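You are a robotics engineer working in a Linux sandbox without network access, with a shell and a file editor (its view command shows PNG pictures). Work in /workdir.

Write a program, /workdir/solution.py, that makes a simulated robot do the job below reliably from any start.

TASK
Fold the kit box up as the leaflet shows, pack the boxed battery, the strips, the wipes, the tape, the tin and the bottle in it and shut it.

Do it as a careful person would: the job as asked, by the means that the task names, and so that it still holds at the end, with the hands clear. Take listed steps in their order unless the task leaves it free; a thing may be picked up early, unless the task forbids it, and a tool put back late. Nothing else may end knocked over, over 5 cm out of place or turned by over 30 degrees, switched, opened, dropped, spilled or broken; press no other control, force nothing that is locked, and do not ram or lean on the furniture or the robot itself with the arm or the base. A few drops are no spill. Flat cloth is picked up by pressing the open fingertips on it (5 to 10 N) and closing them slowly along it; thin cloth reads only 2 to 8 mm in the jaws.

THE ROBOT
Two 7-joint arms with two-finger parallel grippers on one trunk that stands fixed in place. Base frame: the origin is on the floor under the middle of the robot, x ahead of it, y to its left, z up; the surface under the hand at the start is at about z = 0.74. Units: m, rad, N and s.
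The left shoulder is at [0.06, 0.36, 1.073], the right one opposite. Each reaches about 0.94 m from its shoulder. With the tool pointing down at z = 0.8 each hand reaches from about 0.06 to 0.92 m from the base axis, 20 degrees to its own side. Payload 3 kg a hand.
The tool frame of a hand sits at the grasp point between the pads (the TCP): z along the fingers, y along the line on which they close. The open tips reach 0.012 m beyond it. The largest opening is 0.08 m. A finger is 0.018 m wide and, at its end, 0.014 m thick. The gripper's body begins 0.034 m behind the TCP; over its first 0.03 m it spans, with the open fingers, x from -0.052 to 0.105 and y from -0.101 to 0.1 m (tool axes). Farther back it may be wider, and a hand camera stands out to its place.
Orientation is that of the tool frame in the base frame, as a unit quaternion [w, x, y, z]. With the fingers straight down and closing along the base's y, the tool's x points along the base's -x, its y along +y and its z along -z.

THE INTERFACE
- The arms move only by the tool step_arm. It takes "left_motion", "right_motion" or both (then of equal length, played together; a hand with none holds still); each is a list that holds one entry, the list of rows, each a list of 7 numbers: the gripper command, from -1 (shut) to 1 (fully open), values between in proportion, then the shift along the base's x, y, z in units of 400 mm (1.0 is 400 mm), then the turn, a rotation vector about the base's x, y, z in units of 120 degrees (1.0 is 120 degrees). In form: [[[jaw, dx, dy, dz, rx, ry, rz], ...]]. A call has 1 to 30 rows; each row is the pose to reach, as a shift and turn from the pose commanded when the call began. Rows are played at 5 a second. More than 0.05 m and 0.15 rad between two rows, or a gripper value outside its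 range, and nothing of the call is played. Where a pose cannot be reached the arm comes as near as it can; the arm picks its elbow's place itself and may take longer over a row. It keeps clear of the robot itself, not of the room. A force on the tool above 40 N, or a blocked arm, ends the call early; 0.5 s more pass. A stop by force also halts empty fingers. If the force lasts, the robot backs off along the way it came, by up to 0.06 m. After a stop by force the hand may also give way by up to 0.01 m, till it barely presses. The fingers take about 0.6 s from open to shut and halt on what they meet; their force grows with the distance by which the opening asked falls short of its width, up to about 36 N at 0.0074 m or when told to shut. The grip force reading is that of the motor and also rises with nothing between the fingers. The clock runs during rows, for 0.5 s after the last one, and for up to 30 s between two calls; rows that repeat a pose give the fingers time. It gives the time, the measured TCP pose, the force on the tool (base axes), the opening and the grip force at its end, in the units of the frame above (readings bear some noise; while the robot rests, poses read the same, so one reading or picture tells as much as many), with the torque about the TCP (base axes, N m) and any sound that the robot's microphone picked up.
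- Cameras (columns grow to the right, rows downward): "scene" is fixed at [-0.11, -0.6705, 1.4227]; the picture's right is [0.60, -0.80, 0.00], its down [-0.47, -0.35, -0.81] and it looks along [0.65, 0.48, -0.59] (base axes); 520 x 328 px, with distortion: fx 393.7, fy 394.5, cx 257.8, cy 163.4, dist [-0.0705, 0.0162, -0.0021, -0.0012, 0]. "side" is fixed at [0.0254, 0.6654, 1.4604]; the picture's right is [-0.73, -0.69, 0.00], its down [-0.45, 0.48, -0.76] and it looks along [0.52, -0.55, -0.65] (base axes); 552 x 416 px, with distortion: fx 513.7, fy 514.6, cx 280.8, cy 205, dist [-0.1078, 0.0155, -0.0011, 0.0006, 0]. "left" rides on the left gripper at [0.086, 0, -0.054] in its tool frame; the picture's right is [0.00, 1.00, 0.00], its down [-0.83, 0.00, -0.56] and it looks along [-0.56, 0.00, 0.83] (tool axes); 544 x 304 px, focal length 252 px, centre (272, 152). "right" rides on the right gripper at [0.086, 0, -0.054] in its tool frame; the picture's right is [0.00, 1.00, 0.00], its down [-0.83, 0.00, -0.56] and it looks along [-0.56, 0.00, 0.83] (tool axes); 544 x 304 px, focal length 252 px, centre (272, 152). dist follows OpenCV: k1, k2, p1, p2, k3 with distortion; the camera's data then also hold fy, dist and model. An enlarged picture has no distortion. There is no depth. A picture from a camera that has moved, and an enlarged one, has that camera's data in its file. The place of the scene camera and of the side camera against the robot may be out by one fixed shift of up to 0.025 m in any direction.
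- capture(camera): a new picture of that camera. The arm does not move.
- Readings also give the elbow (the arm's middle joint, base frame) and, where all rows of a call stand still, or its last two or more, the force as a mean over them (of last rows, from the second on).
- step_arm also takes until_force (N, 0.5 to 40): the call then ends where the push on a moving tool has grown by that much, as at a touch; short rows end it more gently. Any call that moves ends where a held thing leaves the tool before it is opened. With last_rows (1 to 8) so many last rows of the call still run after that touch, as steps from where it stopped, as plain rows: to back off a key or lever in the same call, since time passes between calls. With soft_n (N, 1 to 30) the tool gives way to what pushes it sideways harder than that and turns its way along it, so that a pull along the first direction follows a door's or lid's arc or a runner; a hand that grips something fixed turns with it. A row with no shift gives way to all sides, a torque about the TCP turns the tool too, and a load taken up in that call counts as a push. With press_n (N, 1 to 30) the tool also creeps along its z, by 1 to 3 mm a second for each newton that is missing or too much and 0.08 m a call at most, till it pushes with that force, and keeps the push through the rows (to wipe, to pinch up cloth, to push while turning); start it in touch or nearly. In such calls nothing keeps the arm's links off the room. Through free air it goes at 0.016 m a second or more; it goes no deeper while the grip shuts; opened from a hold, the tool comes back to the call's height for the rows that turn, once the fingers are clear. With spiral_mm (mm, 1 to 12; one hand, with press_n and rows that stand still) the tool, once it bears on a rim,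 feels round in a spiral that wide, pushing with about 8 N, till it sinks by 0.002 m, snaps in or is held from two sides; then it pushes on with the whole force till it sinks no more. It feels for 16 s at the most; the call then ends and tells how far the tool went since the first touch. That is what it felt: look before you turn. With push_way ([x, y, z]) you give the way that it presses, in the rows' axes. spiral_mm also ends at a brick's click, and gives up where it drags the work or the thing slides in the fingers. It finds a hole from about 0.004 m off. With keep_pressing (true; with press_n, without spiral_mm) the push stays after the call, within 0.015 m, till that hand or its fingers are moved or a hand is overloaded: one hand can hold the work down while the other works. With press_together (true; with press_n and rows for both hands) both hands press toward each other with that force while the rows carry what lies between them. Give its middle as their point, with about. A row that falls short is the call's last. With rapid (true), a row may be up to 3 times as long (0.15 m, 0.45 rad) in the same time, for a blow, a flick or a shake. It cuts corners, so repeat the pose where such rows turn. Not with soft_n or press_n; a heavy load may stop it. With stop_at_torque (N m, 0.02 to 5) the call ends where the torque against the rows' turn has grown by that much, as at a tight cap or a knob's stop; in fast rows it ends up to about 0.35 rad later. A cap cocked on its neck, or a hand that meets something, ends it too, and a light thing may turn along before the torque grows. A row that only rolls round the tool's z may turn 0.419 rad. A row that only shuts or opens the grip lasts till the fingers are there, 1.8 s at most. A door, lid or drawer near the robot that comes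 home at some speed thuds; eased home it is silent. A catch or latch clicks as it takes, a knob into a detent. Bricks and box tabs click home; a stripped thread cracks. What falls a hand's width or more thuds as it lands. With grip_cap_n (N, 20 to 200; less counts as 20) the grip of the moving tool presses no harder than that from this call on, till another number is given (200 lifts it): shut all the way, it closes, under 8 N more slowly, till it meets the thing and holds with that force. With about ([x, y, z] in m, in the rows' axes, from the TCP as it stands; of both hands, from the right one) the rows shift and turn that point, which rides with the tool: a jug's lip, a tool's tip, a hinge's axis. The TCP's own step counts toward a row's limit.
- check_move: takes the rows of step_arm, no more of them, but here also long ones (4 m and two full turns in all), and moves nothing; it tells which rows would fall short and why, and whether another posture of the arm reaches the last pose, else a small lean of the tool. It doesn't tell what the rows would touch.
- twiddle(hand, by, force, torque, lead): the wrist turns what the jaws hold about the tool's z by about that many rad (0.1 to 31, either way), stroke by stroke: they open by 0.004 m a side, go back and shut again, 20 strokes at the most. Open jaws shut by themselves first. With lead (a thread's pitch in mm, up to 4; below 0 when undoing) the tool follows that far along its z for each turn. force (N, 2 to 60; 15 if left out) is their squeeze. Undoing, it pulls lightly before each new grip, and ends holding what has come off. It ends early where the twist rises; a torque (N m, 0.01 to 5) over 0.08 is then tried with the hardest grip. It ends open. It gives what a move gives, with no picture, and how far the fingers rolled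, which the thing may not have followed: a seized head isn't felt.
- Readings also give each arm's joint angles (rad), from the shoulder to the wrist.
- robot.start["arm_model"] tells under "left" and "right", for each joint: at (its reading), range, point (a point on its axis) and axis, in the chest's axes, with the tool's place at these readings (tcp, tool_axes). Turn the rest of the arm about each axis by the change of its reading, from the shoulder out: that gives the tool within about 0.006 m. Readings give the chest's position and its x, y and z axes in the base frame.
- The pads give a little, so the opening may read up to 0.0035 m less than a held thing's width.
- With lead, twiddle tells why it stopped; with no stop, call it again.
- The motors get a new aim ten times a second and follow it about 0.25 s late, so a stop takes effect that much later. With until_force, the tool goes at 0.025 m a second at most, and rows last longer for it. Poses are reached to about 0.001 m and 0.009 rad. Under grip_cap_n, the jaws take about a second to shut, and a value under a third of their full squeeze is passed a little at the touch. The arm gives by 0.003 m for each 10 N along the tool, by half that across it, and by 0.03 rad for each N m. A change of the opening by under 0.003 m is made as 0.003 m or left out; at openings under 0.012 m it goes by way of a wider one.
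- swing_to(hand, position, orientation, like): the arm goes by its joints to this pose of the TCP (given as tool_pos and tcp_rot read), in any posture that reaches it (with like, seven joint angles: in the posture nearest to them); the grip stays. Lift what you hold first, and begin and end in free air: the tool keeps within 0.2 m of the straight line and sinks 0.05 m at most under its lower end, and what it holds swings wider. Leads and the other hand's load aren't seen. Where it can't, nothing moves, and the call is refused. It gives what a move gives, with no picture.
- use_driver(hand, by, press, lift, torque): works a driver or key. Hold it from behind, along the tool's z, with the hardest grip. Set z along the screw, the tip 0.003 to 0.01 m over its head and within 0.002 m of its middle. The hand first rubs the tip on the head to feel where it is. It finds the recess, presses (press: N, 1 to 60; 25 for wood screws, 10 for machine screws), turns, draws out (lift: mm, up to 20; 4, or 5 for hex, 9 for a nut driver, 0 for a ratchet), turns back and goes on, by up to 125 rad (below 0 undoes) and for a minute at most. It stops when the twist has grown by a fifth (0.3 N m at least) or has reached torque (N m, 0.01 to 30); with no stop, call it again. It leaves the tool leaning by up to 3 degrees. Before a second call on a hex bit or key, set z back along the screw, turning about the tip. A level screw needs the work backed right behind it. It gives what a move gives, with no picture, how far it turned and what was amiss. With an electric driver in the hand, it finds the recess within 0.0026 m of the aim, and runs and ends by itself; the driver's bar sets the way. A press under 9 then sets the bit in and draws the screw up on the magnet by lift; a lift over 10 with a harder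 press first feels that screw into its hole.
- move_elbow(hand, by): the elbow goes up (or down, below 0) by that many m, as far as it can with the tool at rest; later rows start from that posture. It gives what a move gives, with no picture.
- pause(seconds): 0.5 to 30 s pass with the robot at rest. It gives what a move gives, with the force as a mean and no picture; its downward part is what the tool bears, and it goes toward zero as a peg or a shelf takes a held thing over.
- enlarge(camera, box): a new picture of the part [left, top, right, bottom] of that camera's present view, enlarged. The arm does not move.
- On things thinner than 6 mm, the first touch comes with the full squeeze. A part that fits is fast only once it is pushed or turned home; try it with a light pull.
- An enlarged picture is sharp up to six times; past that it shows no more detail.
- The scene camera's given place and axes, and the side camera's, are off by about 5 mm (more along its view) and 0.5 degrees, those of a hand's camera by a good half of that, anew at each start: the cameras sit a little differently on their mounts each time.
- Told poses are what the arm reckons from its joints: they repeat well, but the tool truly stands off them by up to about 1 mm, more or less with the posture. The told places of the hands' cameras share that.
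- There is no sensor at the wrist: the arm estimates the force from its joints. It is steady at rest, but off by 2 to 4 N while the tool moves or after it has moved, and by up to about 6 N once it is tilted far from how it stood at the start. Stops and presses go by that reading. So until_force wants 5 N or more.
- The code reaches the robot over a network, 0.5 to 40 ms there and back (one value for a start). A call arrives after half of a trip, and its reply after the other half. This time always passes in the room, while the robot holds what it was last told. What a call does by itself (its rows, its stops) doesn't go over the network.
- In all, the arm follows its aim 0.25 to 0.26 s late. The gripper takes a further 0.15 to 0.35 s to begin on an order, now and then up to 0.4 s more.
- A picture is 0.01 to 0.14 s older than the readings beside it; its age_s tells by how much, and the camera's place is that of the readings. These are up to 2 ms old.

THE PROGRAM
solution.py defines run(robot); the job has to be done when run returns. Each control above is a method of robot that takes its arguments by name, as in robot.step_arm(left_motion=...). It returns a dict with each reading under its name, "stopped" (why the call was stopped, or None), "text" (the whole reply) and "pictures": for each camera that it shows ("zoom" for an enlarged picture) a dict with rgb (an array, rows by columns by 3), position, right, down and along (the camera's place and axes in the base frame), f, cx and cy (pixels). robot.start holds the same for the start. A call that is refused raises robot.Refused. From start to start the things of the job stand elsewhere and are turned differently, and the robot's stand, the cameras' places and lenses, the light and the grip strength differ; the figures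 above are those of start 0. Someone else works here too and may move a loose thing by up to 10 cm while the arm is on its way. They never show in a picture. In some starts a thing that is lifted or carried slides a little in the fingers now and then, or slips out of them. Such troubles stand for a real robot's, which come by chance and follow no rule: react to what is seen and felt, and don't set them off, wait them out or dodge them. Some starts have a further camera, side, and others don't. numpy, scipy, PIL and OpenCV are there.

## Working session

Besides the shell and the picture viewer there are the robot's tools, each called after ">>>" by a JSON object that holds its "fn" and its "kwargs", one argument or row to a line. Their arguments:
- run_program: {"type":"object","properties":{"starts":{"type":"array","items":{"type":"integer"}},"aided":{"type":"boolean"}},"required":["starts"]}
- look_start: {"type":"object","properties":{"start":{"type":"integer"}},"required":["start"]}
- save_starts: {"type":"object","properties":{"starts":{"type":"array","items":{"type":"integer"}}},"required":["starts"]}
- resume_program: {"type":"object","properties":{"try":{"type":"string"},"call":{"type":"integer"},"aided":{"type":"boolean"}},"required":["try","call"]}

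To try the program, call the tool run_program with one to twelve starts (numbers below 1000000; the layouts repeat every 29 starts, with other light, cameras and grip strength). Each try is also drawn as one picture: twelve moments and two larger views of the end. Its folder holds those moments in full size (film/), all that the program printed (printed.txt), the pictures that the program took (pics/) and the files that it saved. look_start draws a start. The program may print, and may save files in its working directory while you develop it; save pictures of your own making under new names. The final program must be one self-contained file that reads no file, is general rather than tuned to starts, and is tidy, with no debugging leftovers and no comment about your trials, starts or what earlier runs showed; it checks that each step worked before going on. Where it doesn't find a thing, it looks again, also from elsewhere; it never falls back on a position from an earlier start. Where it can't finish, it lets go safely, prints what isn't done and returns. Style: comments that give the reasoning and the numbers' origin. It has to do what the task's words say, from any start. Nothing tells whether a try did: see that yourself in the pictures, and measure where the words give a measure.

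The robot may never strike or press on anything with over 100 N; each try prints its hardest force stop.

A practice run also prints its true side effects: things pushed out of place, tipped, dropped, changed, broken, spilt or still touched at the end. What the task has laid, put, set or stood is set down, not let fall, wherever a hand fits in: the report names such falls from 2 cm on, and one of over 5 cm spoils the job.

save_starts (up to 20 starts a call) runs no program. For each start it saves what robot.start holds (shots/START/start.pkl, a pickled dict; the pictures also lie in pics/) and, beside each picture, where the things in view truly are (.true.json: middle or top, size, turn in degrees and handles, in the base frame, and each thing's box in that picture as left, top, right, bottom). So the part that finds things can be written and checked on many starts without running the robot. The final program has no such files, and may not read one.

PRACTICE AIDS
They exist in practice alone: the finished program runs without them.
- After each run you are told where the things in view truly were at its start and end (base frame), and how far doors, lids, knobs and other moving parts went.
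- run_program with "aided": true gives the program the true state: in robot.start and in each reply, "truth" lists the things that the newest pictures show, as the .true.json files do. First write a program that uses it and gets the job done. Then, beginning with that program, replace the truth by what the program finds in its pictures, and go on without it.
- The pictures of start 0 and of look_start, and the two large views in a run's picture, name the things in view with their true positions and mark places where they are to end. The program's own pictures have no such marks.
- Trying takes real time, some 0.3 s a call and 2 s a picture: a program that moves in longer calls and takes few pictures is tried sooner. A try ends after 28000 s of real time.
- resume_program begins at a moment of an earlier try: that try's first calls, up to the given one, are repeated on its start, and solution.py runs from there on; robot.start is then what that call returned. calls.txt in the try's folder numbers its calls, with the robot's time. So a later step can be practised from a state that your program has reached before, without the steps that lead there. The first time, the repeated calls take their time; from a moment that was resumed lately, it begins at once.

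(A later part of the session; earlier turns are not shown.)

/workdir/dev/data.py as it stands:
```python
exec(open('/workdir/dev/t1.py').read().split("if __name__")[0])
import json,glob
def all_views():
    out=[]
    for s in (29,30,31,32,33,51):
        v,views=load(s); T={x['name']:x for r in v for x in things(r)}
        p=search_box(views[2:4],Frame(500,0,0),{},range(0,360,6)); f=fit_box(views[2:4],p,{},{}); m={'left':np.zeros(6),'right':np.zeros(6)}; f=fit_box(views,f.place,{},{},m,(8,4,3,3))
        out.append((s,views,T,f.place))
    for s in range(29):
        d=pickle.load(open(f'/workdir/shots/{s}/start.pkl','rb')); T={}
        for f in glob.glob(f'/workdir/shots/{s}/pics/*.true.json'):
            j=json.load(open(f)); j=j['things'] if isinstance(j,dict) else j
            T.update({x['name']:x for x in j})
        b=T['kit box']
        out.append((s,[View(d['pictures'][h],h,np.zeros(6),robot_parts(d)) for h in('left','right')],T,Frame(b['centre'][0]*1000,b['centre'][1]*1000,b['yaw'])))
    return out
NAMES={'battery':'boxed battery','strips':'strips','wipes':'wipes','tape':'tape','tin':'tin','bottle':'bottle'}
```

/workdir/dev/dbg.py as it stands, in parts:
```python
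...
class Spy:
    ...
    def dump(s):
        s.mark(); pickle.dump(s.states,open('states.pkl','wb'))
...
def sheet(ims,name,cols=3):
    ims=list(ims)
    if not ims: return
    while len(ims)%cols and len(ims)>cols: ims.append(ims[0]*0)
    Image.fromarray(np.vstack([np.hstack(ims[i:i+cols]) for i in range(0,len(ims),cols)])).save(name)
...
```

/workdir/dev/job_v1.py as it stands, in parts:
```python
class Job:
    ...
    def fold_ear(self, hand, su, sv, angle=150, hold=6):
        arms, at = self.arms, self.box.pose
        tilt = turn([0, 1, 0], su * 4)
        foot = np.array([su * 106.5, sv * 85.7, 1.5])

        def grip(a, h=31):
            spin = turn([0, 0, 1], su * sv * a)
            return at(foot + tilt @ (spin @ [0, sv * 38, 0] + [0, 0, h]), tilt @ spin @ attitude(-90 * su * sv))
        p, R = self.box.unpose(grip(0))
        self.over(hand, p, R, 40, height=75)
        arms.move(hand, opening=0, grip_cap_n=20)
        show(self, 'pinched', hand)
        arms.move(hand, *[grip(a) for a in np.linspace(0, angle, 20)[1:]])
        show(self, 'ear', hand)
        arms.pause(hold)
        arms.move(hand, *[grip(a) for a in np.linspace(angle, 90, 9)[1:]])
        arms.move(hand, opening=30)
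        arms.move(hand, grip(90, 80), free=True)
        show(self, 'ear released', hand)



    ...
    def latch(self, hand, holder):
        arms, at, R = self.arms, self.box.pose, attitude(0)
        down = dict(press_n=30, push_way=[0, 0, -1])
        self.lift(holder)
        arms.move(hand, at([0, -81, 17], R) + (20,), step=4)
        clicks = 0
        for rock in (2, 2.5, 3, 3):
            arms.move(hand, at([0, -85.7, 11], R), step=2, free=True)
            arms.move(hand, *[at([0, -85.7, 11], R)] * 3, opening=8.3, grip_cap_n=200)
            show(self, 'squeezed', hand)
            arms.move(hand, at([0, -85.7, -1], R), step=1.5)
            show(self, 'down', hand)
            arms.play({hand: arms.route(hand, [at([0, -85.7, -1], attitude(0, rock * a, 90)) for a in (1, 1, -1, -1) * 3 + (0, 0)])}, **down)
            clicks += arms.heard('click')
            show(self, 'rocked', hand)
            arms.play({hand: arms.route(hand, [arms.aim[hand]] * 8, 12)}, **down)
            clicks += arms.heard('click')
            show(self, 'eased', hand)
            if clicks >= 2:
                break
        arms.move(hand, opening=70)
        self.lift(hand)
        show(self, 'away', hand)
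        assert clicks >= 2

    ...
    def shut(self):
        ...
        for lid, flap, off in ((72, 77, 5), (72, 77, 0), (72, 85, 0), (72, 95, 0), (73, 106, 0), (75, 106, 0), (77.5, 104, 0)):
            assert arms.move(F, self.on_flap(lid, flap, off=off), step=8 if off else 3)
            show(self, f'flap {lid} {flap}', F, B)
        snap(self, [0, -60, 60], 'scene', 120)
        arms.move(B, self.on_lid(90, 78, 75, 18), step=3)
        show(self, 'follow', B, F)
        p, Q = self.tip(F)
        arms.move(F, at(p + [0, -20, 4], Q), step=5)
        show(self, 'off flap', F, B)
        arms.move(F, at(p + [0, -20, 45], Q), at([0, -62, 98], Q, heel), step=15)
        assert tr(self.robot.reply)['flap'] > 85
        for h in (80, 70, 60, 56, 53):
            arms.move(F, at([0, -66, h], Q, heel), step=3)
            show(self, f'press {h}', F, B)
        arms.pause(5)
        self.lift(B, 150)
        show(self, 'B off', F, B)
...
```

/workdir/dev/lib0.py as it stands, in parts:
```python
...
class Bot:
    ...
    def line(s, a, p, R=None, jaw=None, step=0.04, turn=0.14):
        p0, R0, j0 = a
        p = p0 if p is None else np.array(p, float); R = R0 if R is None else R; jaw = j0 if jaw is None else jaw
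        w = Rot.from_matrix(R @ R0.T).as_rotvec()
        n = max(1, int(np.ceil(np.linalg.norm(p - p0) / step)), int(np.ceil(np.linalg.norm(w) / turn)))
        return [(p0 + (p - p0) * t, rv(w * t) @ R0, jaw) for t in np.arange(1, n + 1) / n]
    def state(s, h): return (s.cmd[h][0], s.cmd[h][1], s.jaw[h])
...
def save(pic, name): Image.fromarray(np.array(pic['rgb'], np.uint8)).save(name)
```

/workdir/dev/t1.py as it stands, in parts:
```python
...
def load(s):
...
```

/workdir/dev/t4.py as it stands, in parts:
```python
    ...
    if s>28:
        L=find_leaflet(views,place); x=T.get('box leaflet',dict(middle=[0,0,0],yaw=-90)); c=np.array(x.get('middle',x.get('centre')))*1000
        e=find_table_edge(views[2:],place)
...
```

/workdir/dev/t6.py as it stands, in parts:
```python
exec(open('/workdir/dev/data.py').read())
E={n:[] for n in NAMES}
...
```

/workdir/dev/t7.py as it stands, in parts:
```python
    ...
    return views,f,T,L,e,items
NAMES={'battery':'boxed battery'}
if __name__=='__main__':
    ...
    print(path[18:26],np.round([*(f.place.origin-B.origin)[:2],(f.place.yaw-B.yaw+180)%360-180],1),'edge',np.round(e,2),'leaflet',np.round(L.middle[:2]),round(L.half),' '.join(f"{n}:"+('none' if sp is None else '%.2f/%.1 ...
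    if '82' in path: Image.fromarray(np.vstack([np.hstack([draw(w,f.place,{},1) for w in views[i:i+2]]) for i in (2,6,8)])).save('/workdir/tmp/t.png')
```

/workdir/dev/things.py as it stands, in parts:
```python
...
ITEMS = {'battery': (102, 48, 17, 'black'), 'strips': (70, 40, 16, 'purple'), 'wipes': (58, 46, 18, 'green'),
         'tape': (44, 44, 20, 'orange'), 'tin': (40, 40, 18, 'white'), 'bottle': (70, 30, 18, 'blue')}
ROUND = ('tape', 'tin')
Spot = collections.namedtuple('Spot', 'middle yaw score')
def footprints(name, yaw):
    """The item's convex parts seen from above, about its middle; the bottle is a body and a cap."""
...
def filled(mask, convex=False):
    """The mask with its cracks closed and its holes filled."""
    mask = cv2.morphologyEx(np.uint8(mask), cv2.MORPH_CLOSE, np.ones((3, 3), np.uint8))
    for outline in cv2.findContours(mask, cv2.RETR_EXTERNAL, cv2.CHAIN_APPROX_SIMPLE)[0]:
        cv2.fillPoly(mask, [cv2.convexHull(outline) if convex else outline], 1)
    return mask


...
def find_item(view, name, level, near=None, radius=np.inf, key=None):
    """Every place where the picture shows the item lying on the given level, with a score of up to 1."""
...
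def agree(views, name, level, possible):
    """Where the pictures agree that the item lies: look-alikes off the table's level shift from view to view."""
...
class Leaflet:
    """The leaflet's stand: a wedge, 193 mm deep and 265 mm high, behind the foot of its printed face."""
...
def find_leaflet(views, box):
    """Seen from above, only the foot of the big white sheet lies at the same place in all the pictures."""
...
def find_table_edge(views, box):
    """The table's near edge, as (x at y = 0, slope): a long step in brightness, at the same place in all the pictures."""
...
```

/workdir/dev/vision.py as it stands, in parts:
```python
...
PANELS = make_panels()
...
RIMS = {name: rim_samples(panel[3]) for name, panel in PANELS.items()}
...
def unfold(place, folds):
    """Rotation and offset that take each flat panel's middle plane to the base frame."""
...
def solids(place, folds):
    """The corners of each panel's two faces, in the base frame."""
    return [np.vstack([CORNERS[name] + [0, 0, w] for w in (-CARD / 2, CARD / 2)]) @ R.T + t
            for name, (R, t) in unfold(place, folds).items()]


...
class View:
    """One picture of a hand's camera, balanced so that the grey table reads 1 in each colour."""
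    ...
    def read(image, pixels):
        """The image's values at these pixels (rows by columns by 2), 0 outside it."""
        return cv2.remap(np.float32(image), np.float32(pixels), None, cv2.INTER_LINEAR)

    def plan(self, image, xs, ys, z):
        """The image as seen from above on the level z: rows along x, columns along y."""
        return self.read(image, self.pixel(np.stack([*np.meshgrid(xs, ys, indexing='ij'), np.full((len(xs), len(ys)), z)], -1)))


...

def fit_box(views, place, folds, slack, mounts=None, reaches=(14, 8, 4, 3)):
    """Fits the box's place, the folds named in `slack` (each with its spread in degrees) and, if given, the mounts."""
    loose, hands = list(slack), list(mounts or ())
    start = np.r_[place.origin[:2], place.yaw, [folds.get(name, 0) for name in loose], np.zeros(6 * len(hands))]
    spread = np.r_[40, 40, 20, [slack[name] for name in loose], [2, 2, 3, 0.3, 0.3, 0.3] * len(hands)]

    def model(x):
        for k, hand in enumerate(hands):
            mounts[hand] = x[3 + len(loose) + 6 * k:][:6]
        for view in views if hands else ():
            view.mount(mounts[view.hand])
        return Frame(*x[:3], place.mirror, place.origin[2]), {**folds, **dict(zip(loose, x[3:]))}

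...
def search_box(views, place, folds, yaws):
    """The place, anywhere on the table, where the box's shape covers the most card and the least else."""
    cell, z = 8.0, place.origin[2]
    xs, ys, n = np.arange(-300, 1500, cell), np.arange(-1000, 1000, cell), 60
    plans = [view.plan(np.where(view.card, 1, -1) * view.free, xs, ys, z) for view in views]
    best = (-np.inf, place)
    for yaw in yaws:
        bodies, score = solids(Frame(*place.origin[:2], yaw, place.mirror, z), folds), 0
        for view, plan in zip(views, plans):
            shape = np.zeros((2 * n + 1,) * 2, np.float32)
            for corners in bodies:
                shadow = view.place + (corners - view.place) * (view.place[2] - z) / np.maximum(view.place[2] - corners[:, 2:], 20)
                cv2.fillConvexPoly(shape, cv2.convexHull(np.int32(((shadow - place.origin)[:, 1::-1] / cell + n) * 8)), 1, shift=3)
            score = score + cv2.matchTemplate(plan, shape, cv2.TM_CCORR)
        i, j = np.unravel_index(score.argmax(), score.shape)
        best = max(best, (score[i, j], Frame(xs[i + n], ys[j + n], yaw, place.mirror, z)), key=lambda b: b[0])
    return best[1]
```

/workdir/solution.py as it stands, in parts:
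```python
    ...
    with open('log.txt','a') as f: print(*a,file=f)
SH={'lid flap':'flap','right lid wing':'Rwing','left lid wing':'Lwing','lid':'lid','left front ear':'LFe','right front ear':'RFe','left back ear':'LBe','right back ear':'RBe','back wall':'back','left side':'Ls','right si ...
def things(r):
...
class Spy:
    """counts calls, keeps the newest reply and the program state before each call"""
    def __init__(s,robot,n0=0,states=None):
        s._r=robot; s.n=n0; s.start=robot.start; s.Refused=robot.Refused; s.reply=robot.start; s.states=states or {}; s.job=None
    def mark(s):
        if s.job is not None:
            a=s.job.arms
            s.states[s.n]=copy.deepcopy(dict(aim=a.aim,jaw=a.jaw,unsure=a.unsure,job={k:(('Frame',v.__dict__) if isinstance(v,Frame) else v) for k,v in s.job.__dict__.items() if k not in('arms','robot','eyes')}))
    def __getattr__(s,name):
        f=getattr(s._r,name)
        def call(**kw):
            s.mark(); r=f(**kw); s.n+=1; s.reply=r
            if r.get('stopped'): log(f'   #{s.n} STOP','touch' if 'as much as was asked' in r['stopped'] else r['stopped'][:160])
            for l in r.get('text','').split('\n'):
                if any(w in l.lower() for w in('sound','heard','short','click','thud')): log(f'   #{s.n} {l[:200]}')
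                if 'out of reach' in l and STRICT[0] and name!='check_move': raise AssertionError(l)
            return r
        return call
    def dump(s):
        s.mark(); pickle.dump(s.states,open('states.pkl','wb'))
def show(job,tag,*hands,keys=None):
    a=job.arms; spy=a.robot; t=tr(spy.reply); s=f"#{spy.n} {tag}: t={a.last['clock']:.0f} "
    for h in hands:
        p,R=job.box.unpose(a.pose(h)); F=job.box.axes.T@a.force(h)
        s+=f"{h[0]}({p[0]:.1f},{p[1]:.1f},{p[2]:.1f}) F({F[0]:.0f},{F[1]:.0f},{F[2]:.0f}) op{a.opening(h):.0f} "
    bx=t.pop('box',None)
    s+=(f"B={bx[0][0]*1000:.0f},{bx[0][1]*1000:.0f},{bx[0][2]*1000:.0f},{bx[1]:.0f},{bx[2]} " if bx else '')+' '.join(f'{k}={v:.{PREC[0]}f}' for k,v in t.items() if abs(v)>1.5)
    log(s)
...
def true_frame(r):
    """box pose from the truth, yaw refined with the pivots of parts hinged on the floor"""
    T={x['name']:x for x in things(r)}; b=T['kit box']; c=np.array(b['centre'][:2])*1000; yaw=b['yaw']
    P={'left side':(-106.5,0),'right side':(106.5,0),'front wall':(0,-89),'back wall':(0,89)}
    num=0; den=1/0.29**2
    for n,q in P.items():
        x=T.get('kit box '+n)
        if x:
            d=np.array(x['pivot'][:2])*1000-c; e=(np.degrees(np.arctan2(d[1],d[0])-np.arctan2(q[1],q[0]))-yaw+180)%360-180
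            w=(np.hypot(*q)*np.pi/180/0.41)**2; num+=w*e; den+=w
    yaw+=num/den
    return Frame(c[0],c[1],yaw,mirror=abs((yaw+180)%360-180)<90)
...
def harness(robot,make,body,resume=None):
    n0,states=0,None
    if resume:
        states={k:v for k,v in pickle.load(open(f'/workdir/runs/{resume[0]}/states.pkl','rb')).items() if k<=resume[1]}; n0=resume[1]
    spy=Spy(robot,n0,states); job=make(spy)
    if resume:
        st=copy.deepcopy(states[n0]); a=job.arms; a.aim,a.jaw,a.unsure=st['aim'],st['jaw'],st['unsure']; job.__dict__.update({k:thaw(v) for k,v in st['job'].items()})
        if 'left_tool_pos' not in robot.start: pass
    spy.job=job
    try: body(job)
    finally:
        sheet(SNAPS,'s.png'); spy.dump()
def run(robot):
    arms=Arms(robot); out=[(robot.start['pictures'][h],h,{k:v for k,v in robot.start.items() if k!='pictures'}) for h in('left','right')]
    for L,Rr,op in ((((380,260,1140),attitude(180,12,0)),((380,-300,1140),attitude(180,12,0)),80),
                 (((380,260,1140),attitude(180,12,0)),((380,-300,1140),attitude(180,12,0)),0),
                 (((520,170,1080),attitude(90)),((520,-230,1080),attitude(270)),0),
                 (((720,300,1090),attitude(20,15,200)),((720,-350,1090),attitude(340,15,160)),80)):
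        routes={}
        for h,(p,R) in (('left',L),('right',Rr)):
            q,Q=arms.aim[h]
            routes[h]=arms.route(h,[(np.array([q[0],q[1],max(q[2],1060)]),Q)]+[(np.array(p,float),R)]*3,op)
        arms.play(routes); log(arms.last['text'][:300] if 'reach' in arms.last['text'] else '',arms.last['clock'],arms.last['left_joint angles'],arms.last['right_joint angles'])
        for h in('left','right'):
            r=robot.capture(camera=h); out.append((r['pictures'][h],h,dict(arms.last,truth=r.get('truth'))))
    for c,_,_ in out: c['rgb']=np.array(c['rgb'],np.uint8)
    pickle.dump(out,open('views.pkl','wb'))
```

```bash
cd /workdir && cp dev/job.py dev/job_v1.py && cp dev/core.py dev/core_v1.py && cat > dev/core.py <<'E'
import collections
import itertools
import re

import cv2
import numpy as np
from scipy.spatial.transform import Rotation

DEG = np.pi / 180
UP = np.array([0.0, 0.0, 1.0])
TIP = np.array([0.0, 0.0, 12.0])
TABLE = 740.0
CARD = 3.0
HANDS = ('left', 'right')
SHOULDERS = {'left': np.array([60.0, 360.0]), 'right': np.array([60.0, -360.0])}


class Upset(Exception):
    """Something is not as expected: the hands let go, look again and repeat the step."""


# ---------------------------------------------------------------- geometry

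def sin(a):
    return np.sin(a * DEG)


def cos(a):
    return np.cos(a * DEG)


def wrap(a, period=360):
    return (a + period / 2) % period - period / 2


def heading(a):
    return np.array([cos(a), sin(a), 0.0])


def bearing(way):
    return np.arctan2(way[1], way[0]) / DEG


def turn(axis, degrees):
    return cv2.Rodrigues(np.array(axis, float) * degrees * DEG)[0]


def attitude(camera, lean=0.0, toward=0.0):
    """Fingers down, the camera side facing `camera`; the hand's top then leans `toward` (headings, degrees)."""
    x = heading(camera)
    return turn(heading(toward + 90), lean) @ np.column_stack([x, np.cross(-UP, x), -UP])


def block(xs, ys, zs):
    return np.array(list(itertools.product(xs, ys, zs)), float)


class Frame:
    """The box's own axes: u toward the robot, v toward the lid, w up from the table."""

    def __init__(self, x, y, yaw, mirror=False):
        self.origin, self.yaw, self.mirror = np.array([x, y, TABLE]), yaw, mirror
        self.axes = turn(UP, yaw) @ np.diag([-1.0 if mirror else 1.0, 1, 1])
        self.flip = np.diag([1, -1.0 if mirror else 1.0, 1])

    def point(self, p):
        return self.origin + np.array(p, float) @ self.axes.T

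    def local(self, p):
        return (np.array(p, float) - self.origin) @ self.axes

    def way(self, d):
        return [float(a) for a in self.axes @ np.array(d, float)]

    def pose(self, p, R, part=TIP):
        """The TCP pose that puts the tool's point `part` at p."""
        return self.point(np.array(p, float) - R @ np.array(part, float)), self.axes @ R @ self.flip

    def unpose(self, pose, part=TIP):
        R = self.axes.T @ pose[1] @ self.flip
        return self.local(pose[0]) + R @ np.array(part, float), R


# ---------------------------------------------------------------- the hands

def hand_blocks(opening):
    """The hand as blocks (x range, y range, lowest z) in tool axes: fingers, their roots, body, plug box, camera, wrist."""
    gap = opening / 2
    fingers = [(-9, 9, *sorted((s * gap, s * (gap + thick))), z) for s in (1, -1) for thick, z in ((14, 12), (27, -14))]
    return np.array(fingers + [(-31, 31, -101, 101, -34), (-54, -30, -16, 16, -47), (30, 105, -16, 16, -50), (-55, 55, -55, 55, -115)])


def hand_corners(p, R):
    """Points on the lower edges of the hand whose fingertips are at p."""
    corners = [block((x0, x1), np.linspace(y0, y1, 2 + int((y1 - y0) / 60)), (z,)) for x0, x1, y0, y1, z in hand_blocks(0)]
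    return (np.vstack(corners) - TIP) @ R.T + p


def gap_to(points, pose, blocks):
    """How far the points stay from the blocks, which go on upward because the hand comes from above."""
    q = ((points - pose[0]) @ pose[1])[:, None]
    x0, x1, y0, y1, z = blocks.T
    return np.maximum.reduce([x0 - q[..., 0], q[..., 0] - x1, y0 - q[..., 1], q[..., 1] - y1, q[..., 2] - z]).min(initial=500)


def tool_pose(reading, hand):
    w, x, y, z = reading[hand + '_tcp_rot']
    return np.array(reading[hand + '_tool_pos']) * 1000, Rotation.from_quat([x, y, z, w]).as_matrix()


def robot_parts(reading):
    """Convex bodies around the fingers, hands and wrists, to be left out of the pictures."""
    parts = []
    for hand in HANDS:
        (p, R), gap = tool_pose(reading, hand), reading[hand + '_opening'] * 500
        own = [np.vstack([block((-9, 9), (s * gap, s * (gap + 14)), (low,)), block((-9, 9), (s * gap, s * (gap + thick)), (high,))])
               for s in (1, -1) for low, high, thick in ((12, -9, 14), (-6, -36, 27))]
        own += [block((-54, 31), (-102, 102), (-36, -115)), block((-50, 50), (-50, 50), (-115, -260))]
        parts += [corners @ R.T + p for corners in own]
    return parts


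class Arms:
    """Plays poses (base frame; position, rotation and perhaps an opening) and keeps track of what was commanded."""

    def __init__(self, robot):
        self.robot, self.last = robot, robot.start
        self.aim = {hand: self.pose(hand) for hand in HANDS}
        self.jaw = {hand: self.opening(hand) for hand in HANDS}
        self.unsure = set()

    def pose(self, hand):
        return tool_pose(self.last, hand)

    def opening(self, hand):
        return self.last[hand + '_opening'] * 1000

    def force(self, hand):
        return np.array(self.last[hand + '_wrist_force'], float)

    def heard(self, sound):
        return sum(line.count(sound) for line in self.last['text'].splitlines() if line.startswith('heard'))

    def route(self, hand, poses, opening=None, step=40.0, twist=8.0):
        """Rows through the poses, at most `step` mm and `twist` degrees apart."""
        (p0, R0), rows, jaw = self.aim[hand], [], self.jaw[hand] if opening is None else opening
        for p, R, *more in poses:
            jaw = more[0] if more else jaw
            # The wrist can't swing its camera through straight ahead, so the roll always goes the other way round.
            roll = bearing(R[:, 0]) % 360 - bearing(R0[:, 0]) % 360
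            tilt = Rotation.from_matrix(turn(UP, -roll) @ R @ R0.T).as_rotvec() / DEG
            n = int(max(1, np.ceil(np.linalg.norm(p - p0) / step), np.ceil(np.hypot(roll, np.linalg.norm(tilt)) / twist)))
            rows += [(p0 + (p - p0) * k, turn(UP, roll * k) @ turn(tilt, k) @ R0, jaw) for k in np.arange(1, n + 1) / n]
            p0, R0 = p, R
        return rows

    def play(self, routes, may_stop=False, carrying=False, **options):
        """Plays each hand's rows. A stop is an upset, unless it may stop: then the answer tells whether it got through."""
        n, done, slips = max(map(len, routes.values())), 0, 0
        routes = {hand: rows + rows[-1:] * (n - len(rows)) for hand, rows in routes.items()}
        while done < n:
            end, motions = min(n, done + 30), {}
            for hand, rows in routes.items():
                p0, R0 = self.aim[hand]
                motions[hand] = np.array([[np.clip(jaw / 40 - 1, -1, 1), *(p - p0) / 400,
                                           *Rotation.from_matrix(R @ R0.T).as_rotvec() / (120 * DEG)] for p, R, jaw in rows[done:end]])
                end = min([end, *done + np.flatnonzero(abs(motions[hand][:, 1:]).max(1) > 0.99)])
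            self.last = self.robot.step_arm(**{hand + '_motion': [rows[:end - done].tolist()] for hand, rows in motions.items()}, **options)
            why = self.last['stopped'] or ('out of reach' if 'out of reach' in self.last['text'] else None)
            for hand, rows in routes.items():
                p, R, self.jaw[hand] = rows[end - 1]
                if 'press_n' in options:
                    # The press has crept along its way; the aim lies 1 mm beyond the tool for each 4 N.
                    way = np.array(options['push_way'])
                    p = p + way * (way @ (self.pose(hand)[0] - p) - 0.25 * way @ self.force(hand))
                self.aim[hand] = self.pose(hand) if why else (p, R)
                if why or 'press_n' in options:
                    self.unsure.add(hand)
            if why and 'left the tool' in why and not carrying and slips < 6:
                # A finger that slides off a panel it pushes reads like a lost load: go on from that row.
                row = re.search(r'row (\d+)', why)
                end, slips = done + (int(row.group(1)) - 1 if row else 0), slips + 1
            elif why and (why == 'out of reach' or not may_stop):
                raise Upset(why)
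            elif why:
                return False
            done = end
        return True

    def move(self, hand, *poses, opening=None, step=40.0, twist=8.0, free=False, **options):
        through = self.play({hand: self.route(hand, poses or [self.aim[hand]], opening, step, twist)}, **options)
        if free and through:
            self.resync(hand)
        return through

    def press(self, hand, poses, force, way, **options):
        return self.move(hand, *poses, press_n=force, push_way=way, **options)

    def go(self, poses, **options):
        """Moves through free air with one hand or both, and stands still long enough for a sharp picture."""
        self.play({hand: self.route(hand, way + way[-1:] * 2) for hand, way in poses.items()}, **options)
        for hand in poses:
            self.resync(hand)

    def resync(self, hand):
        """In free air the tool stands where it is commanded, which a press or a stop has left unknown."""
        if hand in self.unsure or np.linalg.norm(self.pose(hand)[0] - self.aim[hand][0]) > 1.5:
            self.aim[hand] = self.pose(hand)
            self.unsure.discard(hand)

    def pause(self, seconds):
        self.last = self.robot.pause(seconds=seconds)
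E
sed -i 's/Frame(\*x\[:3\], place.mirror, place.origin\[2\])/Frame(*x[:3], place.mirror)/; s/Frame(\*place.origin\[:2\], yaw, place.mirror, z)/Frame(*place.origin[:2], yaw, place.mirror)/; s/yaw, place.mirror, z)), key/yaw, place.mirror)), key/; s/def fit_box(views, place, folds, slack, mounts=None, reaches=(14, 8, 4, 3)):/def fit_box(views, place, folds, slack, mounts=None, reaches=(14, 8, 4, 3), off=40):/; s/spread = np.r_\[40, 40, 20,/spread = np.r_[off, off, off \/ 3,/' dev/vision.py
cat > dev/plan.py <<'E'


def find_clutter(views, box, leaflet, edge, items):
    """Whatever else stands on the table, as columns of points: places where no picture shows the plain top."""
    xs, ys = np.arange(edge[0] + 30, 1000, 12.0), np.arange(-850, 750, 12.0)
    odd = seen = 0
    for view in views:
        free = view.plan(view.free, xs, ys, TABLE) > 0.99
        other = (np.ptp(view.rgb, axis=2) > 0.25 * view.light) | (abs(view.light - 1) > 0.35)
        odd, seen = odd + free * (view.plan(filled(other), xs, ys, TABLE) > 0.5), seen + free
    cells = block(xs, ys, (TABLE,))[((odd == seen) & (seen > 1)).ravel()]
    cells = cells[(leaflet.gap(cells) > 40) & (Floor(box.mirror, {}).gap(box.local(cells)) > 25)]
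    for name, spot in items.items():
        cells = cells[np.linalg.norm(cells - spot.middle, axis=1) > ITEMS[name][0] * 0.6 + 25]
    return np.vstack([cells + UP * w for w in (20, 70, 130)])


# ---------------------------------------------------------------- making room

# Where the finger comes down beside each panel's free edge (u range, v range).
FINGER_ROOM = {'near side': ((156, 186), (-85, -45)), 'far side': ((-186, -156), (-85, -45)),
               'near wing': ((143, 173), (230, 294)), 'far wing': ((-173, -143), (230, 294)),
               'front': ((-16, 16), (-240, -194)), 'flap': ((-20, 20), (348, 378))}
# The fingertips' places and the camera's heading where the hands come nearest to the leaflet.
FAR_WORK = {'far side': ((-173, -65, 0), 0), 'far front ear': ((-108, -124, 20), -90),
            'far back ear': ((-108, 124, 20), 90), 'far wing': ((-160, 262, 0), 0), 'lid': ((-60, 40, 10), -90)}
# With the fingers straight down at the table, the wrist gets about 805 mm from the shoulder's axis.
REACH = 785


class Floor:
    """The part of the table that the box covers, with the fingers' room at the panels still to be folded."""

    def __init__(self, mirror, folds, to_fold=()):
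        free, origin = np.ones((400, 500), np.uint8), Frame(0, 0, 0, mirror)
        for corners in [origin.local(s) for s in solids(origin, folds)] + [block(*FINGER_ROOM[n], (0,)) for n in to_fold if n in FINGER_ROOM]:
            cv2.fillConvexPoly(free, cv2.convexHull(np.int32(np.round(corners[:, 1::-1] / 2 + 200))), 0)
        self.map = cv2.distanceTransform(free, cv2.DIST_L2, 5) * 2

    def gap(self, local):
        cell = np.clip(np.int32(np.round(local[..., :2] / 2 + 200)), 0, (399, 499))
        return self.map[cell[..., 0], cell[..., 1]]


def item_points(name, spot):
    """Points round the item's top."""
    points = np.vstack(footprints(name, spot.yaw))
    if name not in ROUND:
        points = np.vstack([points * (1 - k) + np.roll(points, shift, 0) * k for k in (0, 0.25, 0.5, 0.75) for shift in (1, 2)])
    return points + spot.middle + UP * ITEMS[name][2] / 2


def box_points(place, folds):
    frames = unfold(place, folds)
    points = [RIMS[name][0] @ R.T + t for name, (R, t) in frames.items()]
    return np.vstack(points + [block(range(-90, 91, 20), range(150, 300, 20), (0,)) @ frames['lid'][0].T + frames['lid'][1]])


def slide_way(start, goal, share):
    """Places (x, y, yaw) on the way from one to the other."""
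    return start + (goal - start) * share


def plan_place(box, folds, to_fold, leaflet, edge, items, may_move):
    """The best place to work on the box, and the items that lie in its way or in the fingers' there."""
    square = 0 if box.mirror else 180
    now = np.r_[box.origin[:2], square + wrap(box.yaw - square)]
    places = np.vstack([now, block(np.arange(380, 650, 8), np.arange(-120, 150, 12), square + np.arange(-15, 16, 3)) if may_move else now])
    side = np.array([-1.0 if box.mirror else 1.0, 1])

    def spin(points, yaws):
        c, s = cos(yaws)[:, None], sin(yaws)[:, None]
        return np.stack([c * points[..., 0] - s * points[..., 1], s * points[..., 0] + c * points[..., 1]], -1)

    def placed(local, where=places):
        local = np.array(local, float)
        flat = spin(local[:, :2] * side, where[:, 2]) + where[:, None, :2]
        return np.concatenate([flat, np.broadcast_to(TABLE + local[:, 2:], flat.shape[:2] + (1,))], -1)

    def on_table(local):
        points = placed(local)
        return (points[..., 0] - edge[0] - edge[1] * points[..., 1]).min(1)

    def short(value, needed, wanted):
        return 100 * (value < needed) + np.maximum(wanted - value, 0) / 12

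    far = [hand_corners(p, attitude(camera)) for name, (p, camera) in FAR_WORK.items() if name in to_fold]
    cost = short(leaflet.gap(placed(np.vstack(far))).min(1), 6, 25)
    cost += short(on_table([(106, -89, 0), (106, 89, 0), (70, 300, 0)]), 8, 55)
    for hand, wrists in zip(HANDS[::-1] if box.mirror else HANDS, ([(-173, -65, 0), (-50, 140, 0)], [(-160, 274, 0), (-60, 40, 0), (53, -47, 0)])):
        cost += short(REACH - np.linalg.norm(placed(wrists)[..., :2] - SHOULDERS[hand], axis=2).max(1), 0, 40)
    cost += 100 * (abs(places[:, 2] - square) > 18) + ((places[:, 2] - square) / 10) ** 2 + ((places[:, 1] * side[0] - 30) / 70) ** 2
    cost[0] -= 4
    best = np.argsort(cost)[:1500]
    places, cost = places[best], cost[best]

    # Card that starts nearer than 8 mm to something must only not come any nearer.
    body, room, shares = Floor(box.mirror, folds), Floor(box.mirror, folds, to_fold), np.linspace(0, 1, 9)
    outline = box.local(box_points(box, folds))[::6]
    gaps = np.array([leaflet.gap(placed(outline, slide_way(now, places, k))).min(1) for k in shares])
    cost += 20 * np.maximum(np.minimum(gaps[0] - 1, 8) - gaps, 0).max(0)
    blocked = {}
    for name, spot in items.items():
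        def gap(floor, where):
            return floor.gap(spin(item_points(name, spot)[:, :2] - where[:, None, :2], -where[:, 2]) * side).min(1)
        gaps = np.array([gap(body, slide_way(now, places, k)) for k in shares])
        blocked[name] = (gaps.min(0) < np.clip(gaps[0] - 1, 1, 8)) & (best != 0) | (gap(room, places) < 4)
        cost += 5 * blocked[name]
    k = cost.argmin()
    return Frame(*places[k], box.mirror) if best[k] else box, [name for name in items if blocked[name][k]], cost[k]
E
cat > dev/t8.py <<'E'
exec(open('/workdir/dev/data.py').read())
exec(open('/workdir/dev/plan.py').read())
TO=['far side','near front ear','far front ear','near back ear','far back ear','front','flap','near wing','far wing','back','lid']
ims=[]; LAY={}
for s,views,T,place in all_views()[6:]:
    place=Frame(*place.origin[:2],place.yaw,abs(wrap(place.yaw))<90)
    if 'box leaflet' in T:
        x=T['box leaflet']; c=np.array(x.get('middle',x.get('centre')))[:2]*1000; a=x['yaw']+90; src='T'
    else:
        L=find_leaflet(views,place); src='v'
        if L is None: print(s,'no leaflet'); continue
        c=L.middle[:2]+L.axes[:2,0]*96.5; a=bearing(L.axes[:,0])
    f=c-heading(a)[:2]*96.5; L=Leaflet(f-heading(a+90)[:2]*224,f+heading(a+90)[:2]*224,740)
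    edge=(np.round((c[0]-512-30)/50)*50+30,0)
    items={n:Spot(np.array(T[tn]['centre'])*1000,T[tn]['yaw'],1) for n,tn in NAMES.items() if tn in T}
    LAY[s]=(place.origin,place.yaw,c,a,edge,{n:tuple(v) for n,v in items.items()})
    t0=time.time(); goal,blocked,cost=plan_place(place,{'near side':80},TO,L,edge,items,True)
    print(s,src,'from',np.round(place.origin[:2]),place.yaw,'to',goal.origin[:2],goal.yaw,'edge',edge[0],blocked,'%.1f %.2fs'%(cost,time.time()-t0))
    im=np.full((160,266,3),255,np.uint8); px=lambda P:np.int32(np.c_[(680-P[:,1])/5,(1000-P[:,0])/5]*8)
    for pl,col in((place,(200,200,200)),(goal,(200,120,0))):
        for b in solids(pl,{'near side':80}): cv2.polylines(im,[cv2.convexHull(px(b))],True,col,1,cv2.LINE_AA,3)
    for n,sp in items.items(): cv2.polylines(im,[cv2.convexHull(px(item_points(n,sp)))],True,(255,0,0) if n in blocked else (0,130,0),1,cv2.LINE_AA,3)
    cv2.polylines(im,[cv2.convexHull(px(block((0,193),(-224,224),(0,))@L.axes.T+L.middle))],True,(0,0,255),1,cv2.LINE_AA,3)
    im[int((1000-edge[0])/5)]=0; cv2.putText(im,str(s),(2,14),0,.5,(0,0,0)); ims.append(im)
sheet(ims,'/workdir/tmp/t.png',6); pickle.dump(LAY,open('/workdir/tmp/lay.pkl','wb'))
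E
python3 dev/t8.py
```

```text
0 v from [446. -32.] -158.0 to [444. -24.] 180.0 edge 280.0 [] 0.6 0.31s
1 v from [546.  26.] 169.0 to [546.  26.] 169.0 edge 380.0 [] -1.5 0.23s
2 v from [479. -77.] 162.0 to [452. -12.] 177.0 edge 280.0 [] 0.4 0.24s
3 v from [602. 130.] 147.0 to [596. 120.] 180.0 edge 430.0 [] 1.7 0.24s
4 v from [655.  51.] 32.0 to [628. -36.] 0.0 edge 480.0 [] 4.4 0.23s
5 v from [491. -49.] 163.0 to [460. -36.] 180.0 edge 280.0 [] 0.9 0.23s
6 T from [384.  58.] -173.0 to [396.  48.] 177.0 edge 230.0 [] 0.2 0.23s
7 v from [634. -64.] 12.0 to [588. -48.] 0.0 edge 430.0 [] 0.3 0.24s
8 v from [549.  63.] 160.0 to [516.  36.] 180.0 edge 330.0 [] 0.0 0.23s
9 v from [557. -45.] 175.0 to [508.  12.] 180.0 edge 330.0 [] 0.1 0.28s
10 v from [471. -76.] -174.0 to [420. -24.] 180.0 edge 280.0 [] 2.8 0.24s
11 v from [483. 124.] 178.0 to [483. 124.] 178.0 edge 330.0 [] -1.2 0.24s
12 T from [507.  83.] 155.0 to [460.  36.] 180.0 edge 280.0 [] 0.0 0.23s
13 v from [539.  25.] -157.0 to [556.  60.] 186.0 edge 380.0 [] 0.5 0.23s
14 v from [490. -39.] -156.0 to [556.   0.] 180.0 edge 380.0 [] 0.2 0.22s
15 T from [500. -26.] 166.0 to [452. -24.] 180.0 edge 280.0 [] 0.6 0.23s
16 v from [593.  12.] 180.0 to [593.  12.] 180.0 edge 430.0 [] -2.6 0.23s
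17 v from [572. -21.] -154.0 to [556.   0.] 180.0 edge 380.0 [] 0.2 0.23s
18 v from [449.  16.] 174.0 to [449.  16.] 174.0 edge 280.0 [] -3.5 0.27s
19 v from [551.  86.] -167.0 to [492.  24.] 180.0 edge 330.0 [] 0.0 0.23s
20 v from [523.  17.] -171.0 to [540.  24.] 180.0 edge 380.0 [] 0.4 0.23s
21 v from [620.  -5.] -161.0 to [604.  96.] 183.0 edge 430.0 [] 1.9 0.23s
22 T from [550. 130.] 142.0 to [524. 132.] 174.0 edge 380.0 ['bottle'] 9.6 0.22s
23 v from [485.  23.] 159.0 to [468.  24.] 180.0 edge 280.0 [] 0.0 0.23s
24 v from [540. -55.] 178.0 to [540. -55.] 178.0 edge 380.0 [] 0.4 0.23s
25 v from [512.   6.] -175.0 to [492. -12.] 180.0 edge 330.0 [] 0.4 0.23s
26 v from [502. -76.] -176.0 to [502. -76.] -176.0 edge 330.0 [] -0.2 0.23s
27 v from [453.  14.] -156.0 to [452.  24.] 183.0 edge 280.0 [] 0.1 0.28s
28 v from [551. -63.] 169.0 to [588. -36.] 177.0 edge 430.0 [] 4.9 0.23s
```

View /workdir/tmp/t.png

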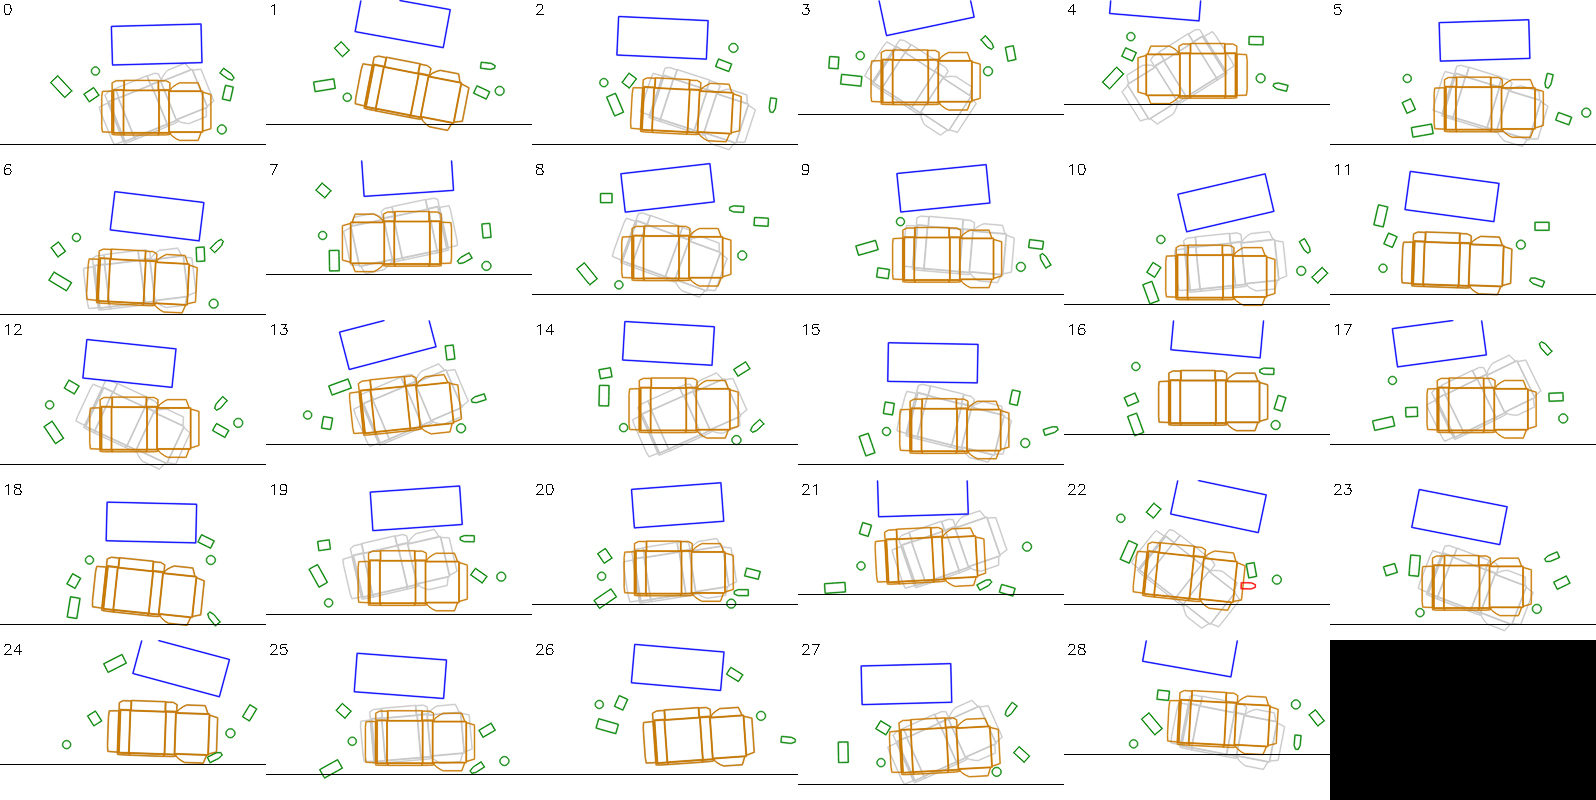

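```bash
cd /workdir && cat > dev/job.py <<'E'


# ---------------------------------------------------------------- the job

# Fingertips, attitude and opening of each hand for the first looks. The cameras face three ways, which shows their
# errors on the mounts, and the fingers hide other parts of the table when open than when shut.
SURVEY = (((380, 260, 1140), (180, 12, 0), (380, -300, 1140), (180, 12, 0), 80),
          ((380, 260, 1140), (180, 12, 0), (380, -300, 1140), (180, 12, 0), 0),
          ((520, 170, 1080), (90, 0, 0), (520, -230, 1080), (270, 0, 0), 0),
          ((720, 300, 1090), (20, 15, 200), (720, -350, 1090), (340, 15, 160), 80))
SECOND_LOOK = (((620, 380, 1090), (180, 10, 0), (620, -430, 1090), (180, 10, 0), 80),
               ((480, 420, 1060), (90, 20, 270), (480, -480, 1060), (270, 20, 90), 80),
               ((780, 330, 1090), (90, 10, 270), (780, -380, 1090), (270, 10, 90), 80))
# Where each item goes (u, v, heading of its length): one layer, with 6 mm around it and the fingers as it is set
# down in this order, and clear of where the wings and the flap come in.
SLOTS = {'battery': (-40, -26, 0), 'strips': (-5, 40, 90), 'wipes': (50, 5, 0),
         'tape': (53, -47, 90), 'tin': (54, 54, 90), 'bottle': (-60, 40, 90)}
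# The fingertips take an item 7 mm above its foot, which puts the pads on the middle of its sides.
GRIP_HEIGHT = 7.0
Grasp = collections.namedtuple('Grasp', 'cost hand R width opening plain')


class Job:
    """F is the hand at the box's front wall, B the one at its lid. Places are in the box's axes unless said otherwise."""

    def __init__(self, robot):
        self.robot, self.arms = robot, Arms(robot)
        self.mounts = {hand: np.zeros(6) for hand in HANDS}
        self.folds, self.items, self.held, self.done = {}, {}, {}, []

    # ------------------------------------------------------------ looking

    def view(self, hand):
        picture = self.robot.capture(camera=hand)['pictures'][hand]
        keep(self, picture, hand)  # DEV
        return View(picture, hand, self.mounts[hand], robot_parts(self.arms.last))

    def look_round(self, stations):
        views = []
        for left, left_attitude, right, right_attitude, opening in stations:
            ways = {}
            for hand, p, angles in (('left', left, left_attitude), ('right', right, right_attitude)):
                q, Q = self.arms.aim[hand]
                ways[hand] = [(np.r_[q[:2], max(q[2], 1060)], Q), (np.array(p, float), attitude(*angles), opening)]
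            self.arms.go(ways)
            views += [self.view(hand) for hand in HANDS]
        return views

    def survey(self):
        """Finds the blank, and by its known outline the cameras' errors; then the table's edge, the leaflet and the items."""
        views = self.look_round(SURVEY)
        fit = fit_box(views[:4], search_box(views[:4], Frame(500, 0, 0), {}, range(0, 360, 6)), {}, {})
        mounts = {hand: np.zeros(6) for hand in HANDS}
        fit = fit_box(views, fit.place, {}, {}, mounts, (8, 4, 3, 3))
        log('survey', fit.share, mounts)  # DEV
        if fit.share < 0.85:
            raise Upset('the blank is not seen at one place in all the pictures')
        mirror = abs(wrap(fit.place.yaw)) < 90
        self.mounts, self.box = mounts, Frame(*fit.place.origin[:2], fit.place.yaw, mirror)
        self.F, self.B = HANDS[::-1] if mirror else HANDS
        self.edge, self.leaflet = find_table_edge(views, self.box), find_leaflet(views, self.box)
        if self.leaflet is None:
            raise Upset('the leaflet is not seen')
        self.find_items(views, ITEMS)
        if len(self.items) < len(ITEMS):
            views += self.look_round(SECOND_LOOK)
            self.find_items(views, ITEMS)
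        self.clutter = find_clutter(views, self.box, self.leaflet, self.edge, self.items)
        # Between the outermost things that lie on it, there is surely table.
        ys = [spot.middle[1] for spot in self.items.values()] + list(self.box.point([(0, -190, 0), (0, 300, 0)])[:, 1])
        self.span = min(ys) - 10, max(ys) + 10
        log('edge', np.round(self.edge, 2), 'leaflet', self.leaflet.middle.round(), 'clutter', len(self.clutter) // 3, {n: s.middle[:2].round().tolist() for n, s in self.items.items()})  # DEV
        self.arms.go({hand: [(np.array([480.0, y, 1060]), attitude(180))] for hand, y in zip(HANDS, (250, -250))})

    def find_items(self, views, names, radius=np.inf):
        """Notes where the pictures show these items on the table; answers with those that they don't show."""
        missing = []
        for name in names:
            def possible(p):
                near = name not in self.items or np.linalg.norm(p - self.items[name].middle) < radius
                return near and p[0] > self.edge[0] + self.edge[1] * p[1] - 10 and self.leaflet.gap(p) > 10
            spot = agree(views, name, TABLE, possible)
            if spot:
                self.items[name] = spot
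            else:
                missing.append(name)
        return missing

    def loose(self):
        return {name: spot for name, spot in self.items.items() if name not in self.done}

    def stand_back(self, apart=0):
        """Both hands go up to where their cameras, between them, see all of the box."""
        ways = {}
        for hand, v in ((self.F, -110 - apart), (self.B, 230 + apart)):
            p, R = self.tip(hand)
            ways[hand] = [self.box.pose([p[0], p[1], max(p[2], self.top() + 40)], R), self.box.pose([100, v, 260], attitude(0, 12, 180)) + (0,)]
        self.arms.go(ways)

    def inspect(self, *guesses):
        """Measures the box's place and folds. Each guess names folds that may have changed, and what they may be now."""
        self.stand_back()
        views, unsure = [self.view(hand) for hand in HANDS], {name for guess in guesses for name in guess}
        slack = {name: 30 if name in unsure else 2 for name in {*unsure, *self.folds} if name not in ('top', 'inner') or name in unsure}
        for far in (False, True):
            fits, place = [], self.box
            for guess in guesses or ({},):
                folds = {**self.folds, **guess}
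                for span in (40, 10) if far else ():
                    place = search_box(views, place, folds, place.yaw + np.linspace(-span, span, 17))
                fits.append(fit_box(views, place, folds, slack))
            fit = max(fits, key=lambda f: f.share)
            seen(self, 'inspect', fit, views)  # DEV
            if fit.share > 0.8 and fit.unsure < 1.5:
                self.box, self.folds = fit.place, fit.folds
                self.find_items(views, self.loose(), 130)
                return
        raise Upset('the box is not seen as it should be')

    def check(self, *hands):
        """A look from where the hands are now, to be sure that the box still lies there, and to the millimetre."""
        views = [self.view(hand) for hand in hands or HANDS]
        fit = fit_box(views, self.box, self.folds, {name: 1 for name in self.folds}, reaches=(12, 6, 4, 3), off=3)
        seen(self, 'check', fit, views)  # DEV
        if fit.share < 0.55:
            raise Upset('the box has moved')
        self.box = fit.place
        return views

    # ------------------------------------------------------------ simple moves

    def tip(self, hand, part=TIP):
        return self.box.unpose(self.arms.aim[hand], part)

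    def top(self):
        """The height of the box's highest point, with the walls' 53 mm as the least."""
        return max(53, box_points(self.box, self.folds)[:, 2].max() - TABLE)

    def lift(self, hand, height=90):
        p, R = self.tip(hand)
        self.arms.move(hand, self.box.pose([p[0], p[1], max(p[2], height)], R), free=True)

    def hover(self, goals, height=90):
        """Brings each hand over its goal (place, attitude, opening), by way of the given height."""
        ways = {}
        for hand, (p, R, opening) in goals.items():
            q, Q = self.tip(hand)
            ways[hand] = [self.box.pose([q[0], q[1], max(q[2], height)], Q), self.box.pose([p[0], p[1], height], R) + (opening,)]
        self.arms.go(ways)

    def descend(self, hand, p, R, part=TIP):
        """At 90 mm/s, so that meeting something unforeseen ends in a moderate force."""
        self.arms.move(hand, self.box.pose(p, R, part), step=18, free=True)

    def touch(self, hand, p, R, part=TIP, deeper=3.0):
        """Feels down for the card at p and answers with its height. The force reading may jump as a move begins."""
        for _ in range(3):
            through = self.arms.move(hand, self.box.pose(p - UP * deeper, R, part), step=1.5, until_force=7, may_stop=True)
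            height = self.box.unpose(self.arms.pose(hand), part)[0][2]
            if through or height < p[2] + 1.5:
                break
        if abs(height - p[2]) > 3:
            raise Upset('the card is not felt where it should be')
        self.arms.aim[hand] = self.box.pose([p[0], p[1], height], R, part)
        return height

    def bear(self, hand, force):
        self.arms.press(hand, [self.arms.aim[hand]] * 3, force, [0, 0, -1], keep_pressing=True, may_stop=True)
        self.hold_force = force

    def hold(self, hand, u, v, R, force=25):
        """Pins the card to the table with the shut fingers, and goes on pressing."""
        self.hover({hand: ((u, v), R, 0)})
        p = np.array([u, v, CARD + (block((-9, 9), (-13, 13), (0,)) @ R[2]).max()])
        self.descend(hand, p + UP * 5, R)
        self.touch(hand, p, R)
        self.bear(hand, force)

    def hold_for(self, holder, u, v, R, force, hand, p, Q, opening=0):
        """One hand pins the box while the other waits over its work at p; both look before and after."""
        self.hover({holder: ((u, v), R, 0), hand: (p, Q, opening)})
        self.check()
        self.hold(holder, u, v, R, force)
        self.check(hand)

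    # ------------------------------------------------------------ folding

    def meet_edge(self, hand, holder, edge, out, R, push):
        """Sets the side of the shut fingers against a flat panel's edge, hard enough to lift it by friction."""
        arms, at, o = self.arms, self.box.pose, heading(out)
        part = TIP + np.array([9, 13, 0]) * np.round(R.T @ -o)
        # The arm's height is unsure by 1 mm and the card is 3 mm thick, so its top is felt first, where table bears it.
        inward = next((d for d in range(9, 70, 5) if self.on_table(edge - o * (d - 9)) > 4), 70)
        gauge = edge - o * inward
        self.hover({hand: (gauge - R @ (part - TIP), R, 0)})
        self.descend(hand, gauge + UP * 7, R, part)
        top = self.touch(hand, gauge + UP * CARD, R, part)
        arms.move(hand, at(gauge + UP * (top + 3), R, part), at(edge + o * 5 + UP * (top + 3), R, part), step=8)
        arms.move(hand, *[at(edge + o * 5 + UP * (top - d), R, part) for d in (0, 1, 1.6, 2.2)], may_stop=True)
        show(self, f'down {top:.1f}', hand)  # DEV
        if arms.force(holder)[2] < 0.5 * self.hold_force:
            self.bear(holder, self.hold_force)
        arms.move(hand, at(edge - o * 0.5 + UP * (top - 2.2), R, part), step=2, may_stop=True)
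        arms.press(hand, [arms.aim[hand]] * 7, push, self.box.way(-o))
        show(self, 'preload', hand, holder)  # DEV
        return part

    def on_table(self, p):
        x, y, _ = self.box.point(p)
        return x - self.edge[0] - self.edge[1] * y

    def fold_panel(self, name, hand, holder, crease, length, camera, angle, push, lift_at=(0, 0, 0), lean=15):
        """Lifts a flat panel by its edge and pushes it over to `angle`; held there for 6 s, it stays at 0.6 of that."""
        arms, at, out = self.arms, self.box.pose, PANELS[name][2]
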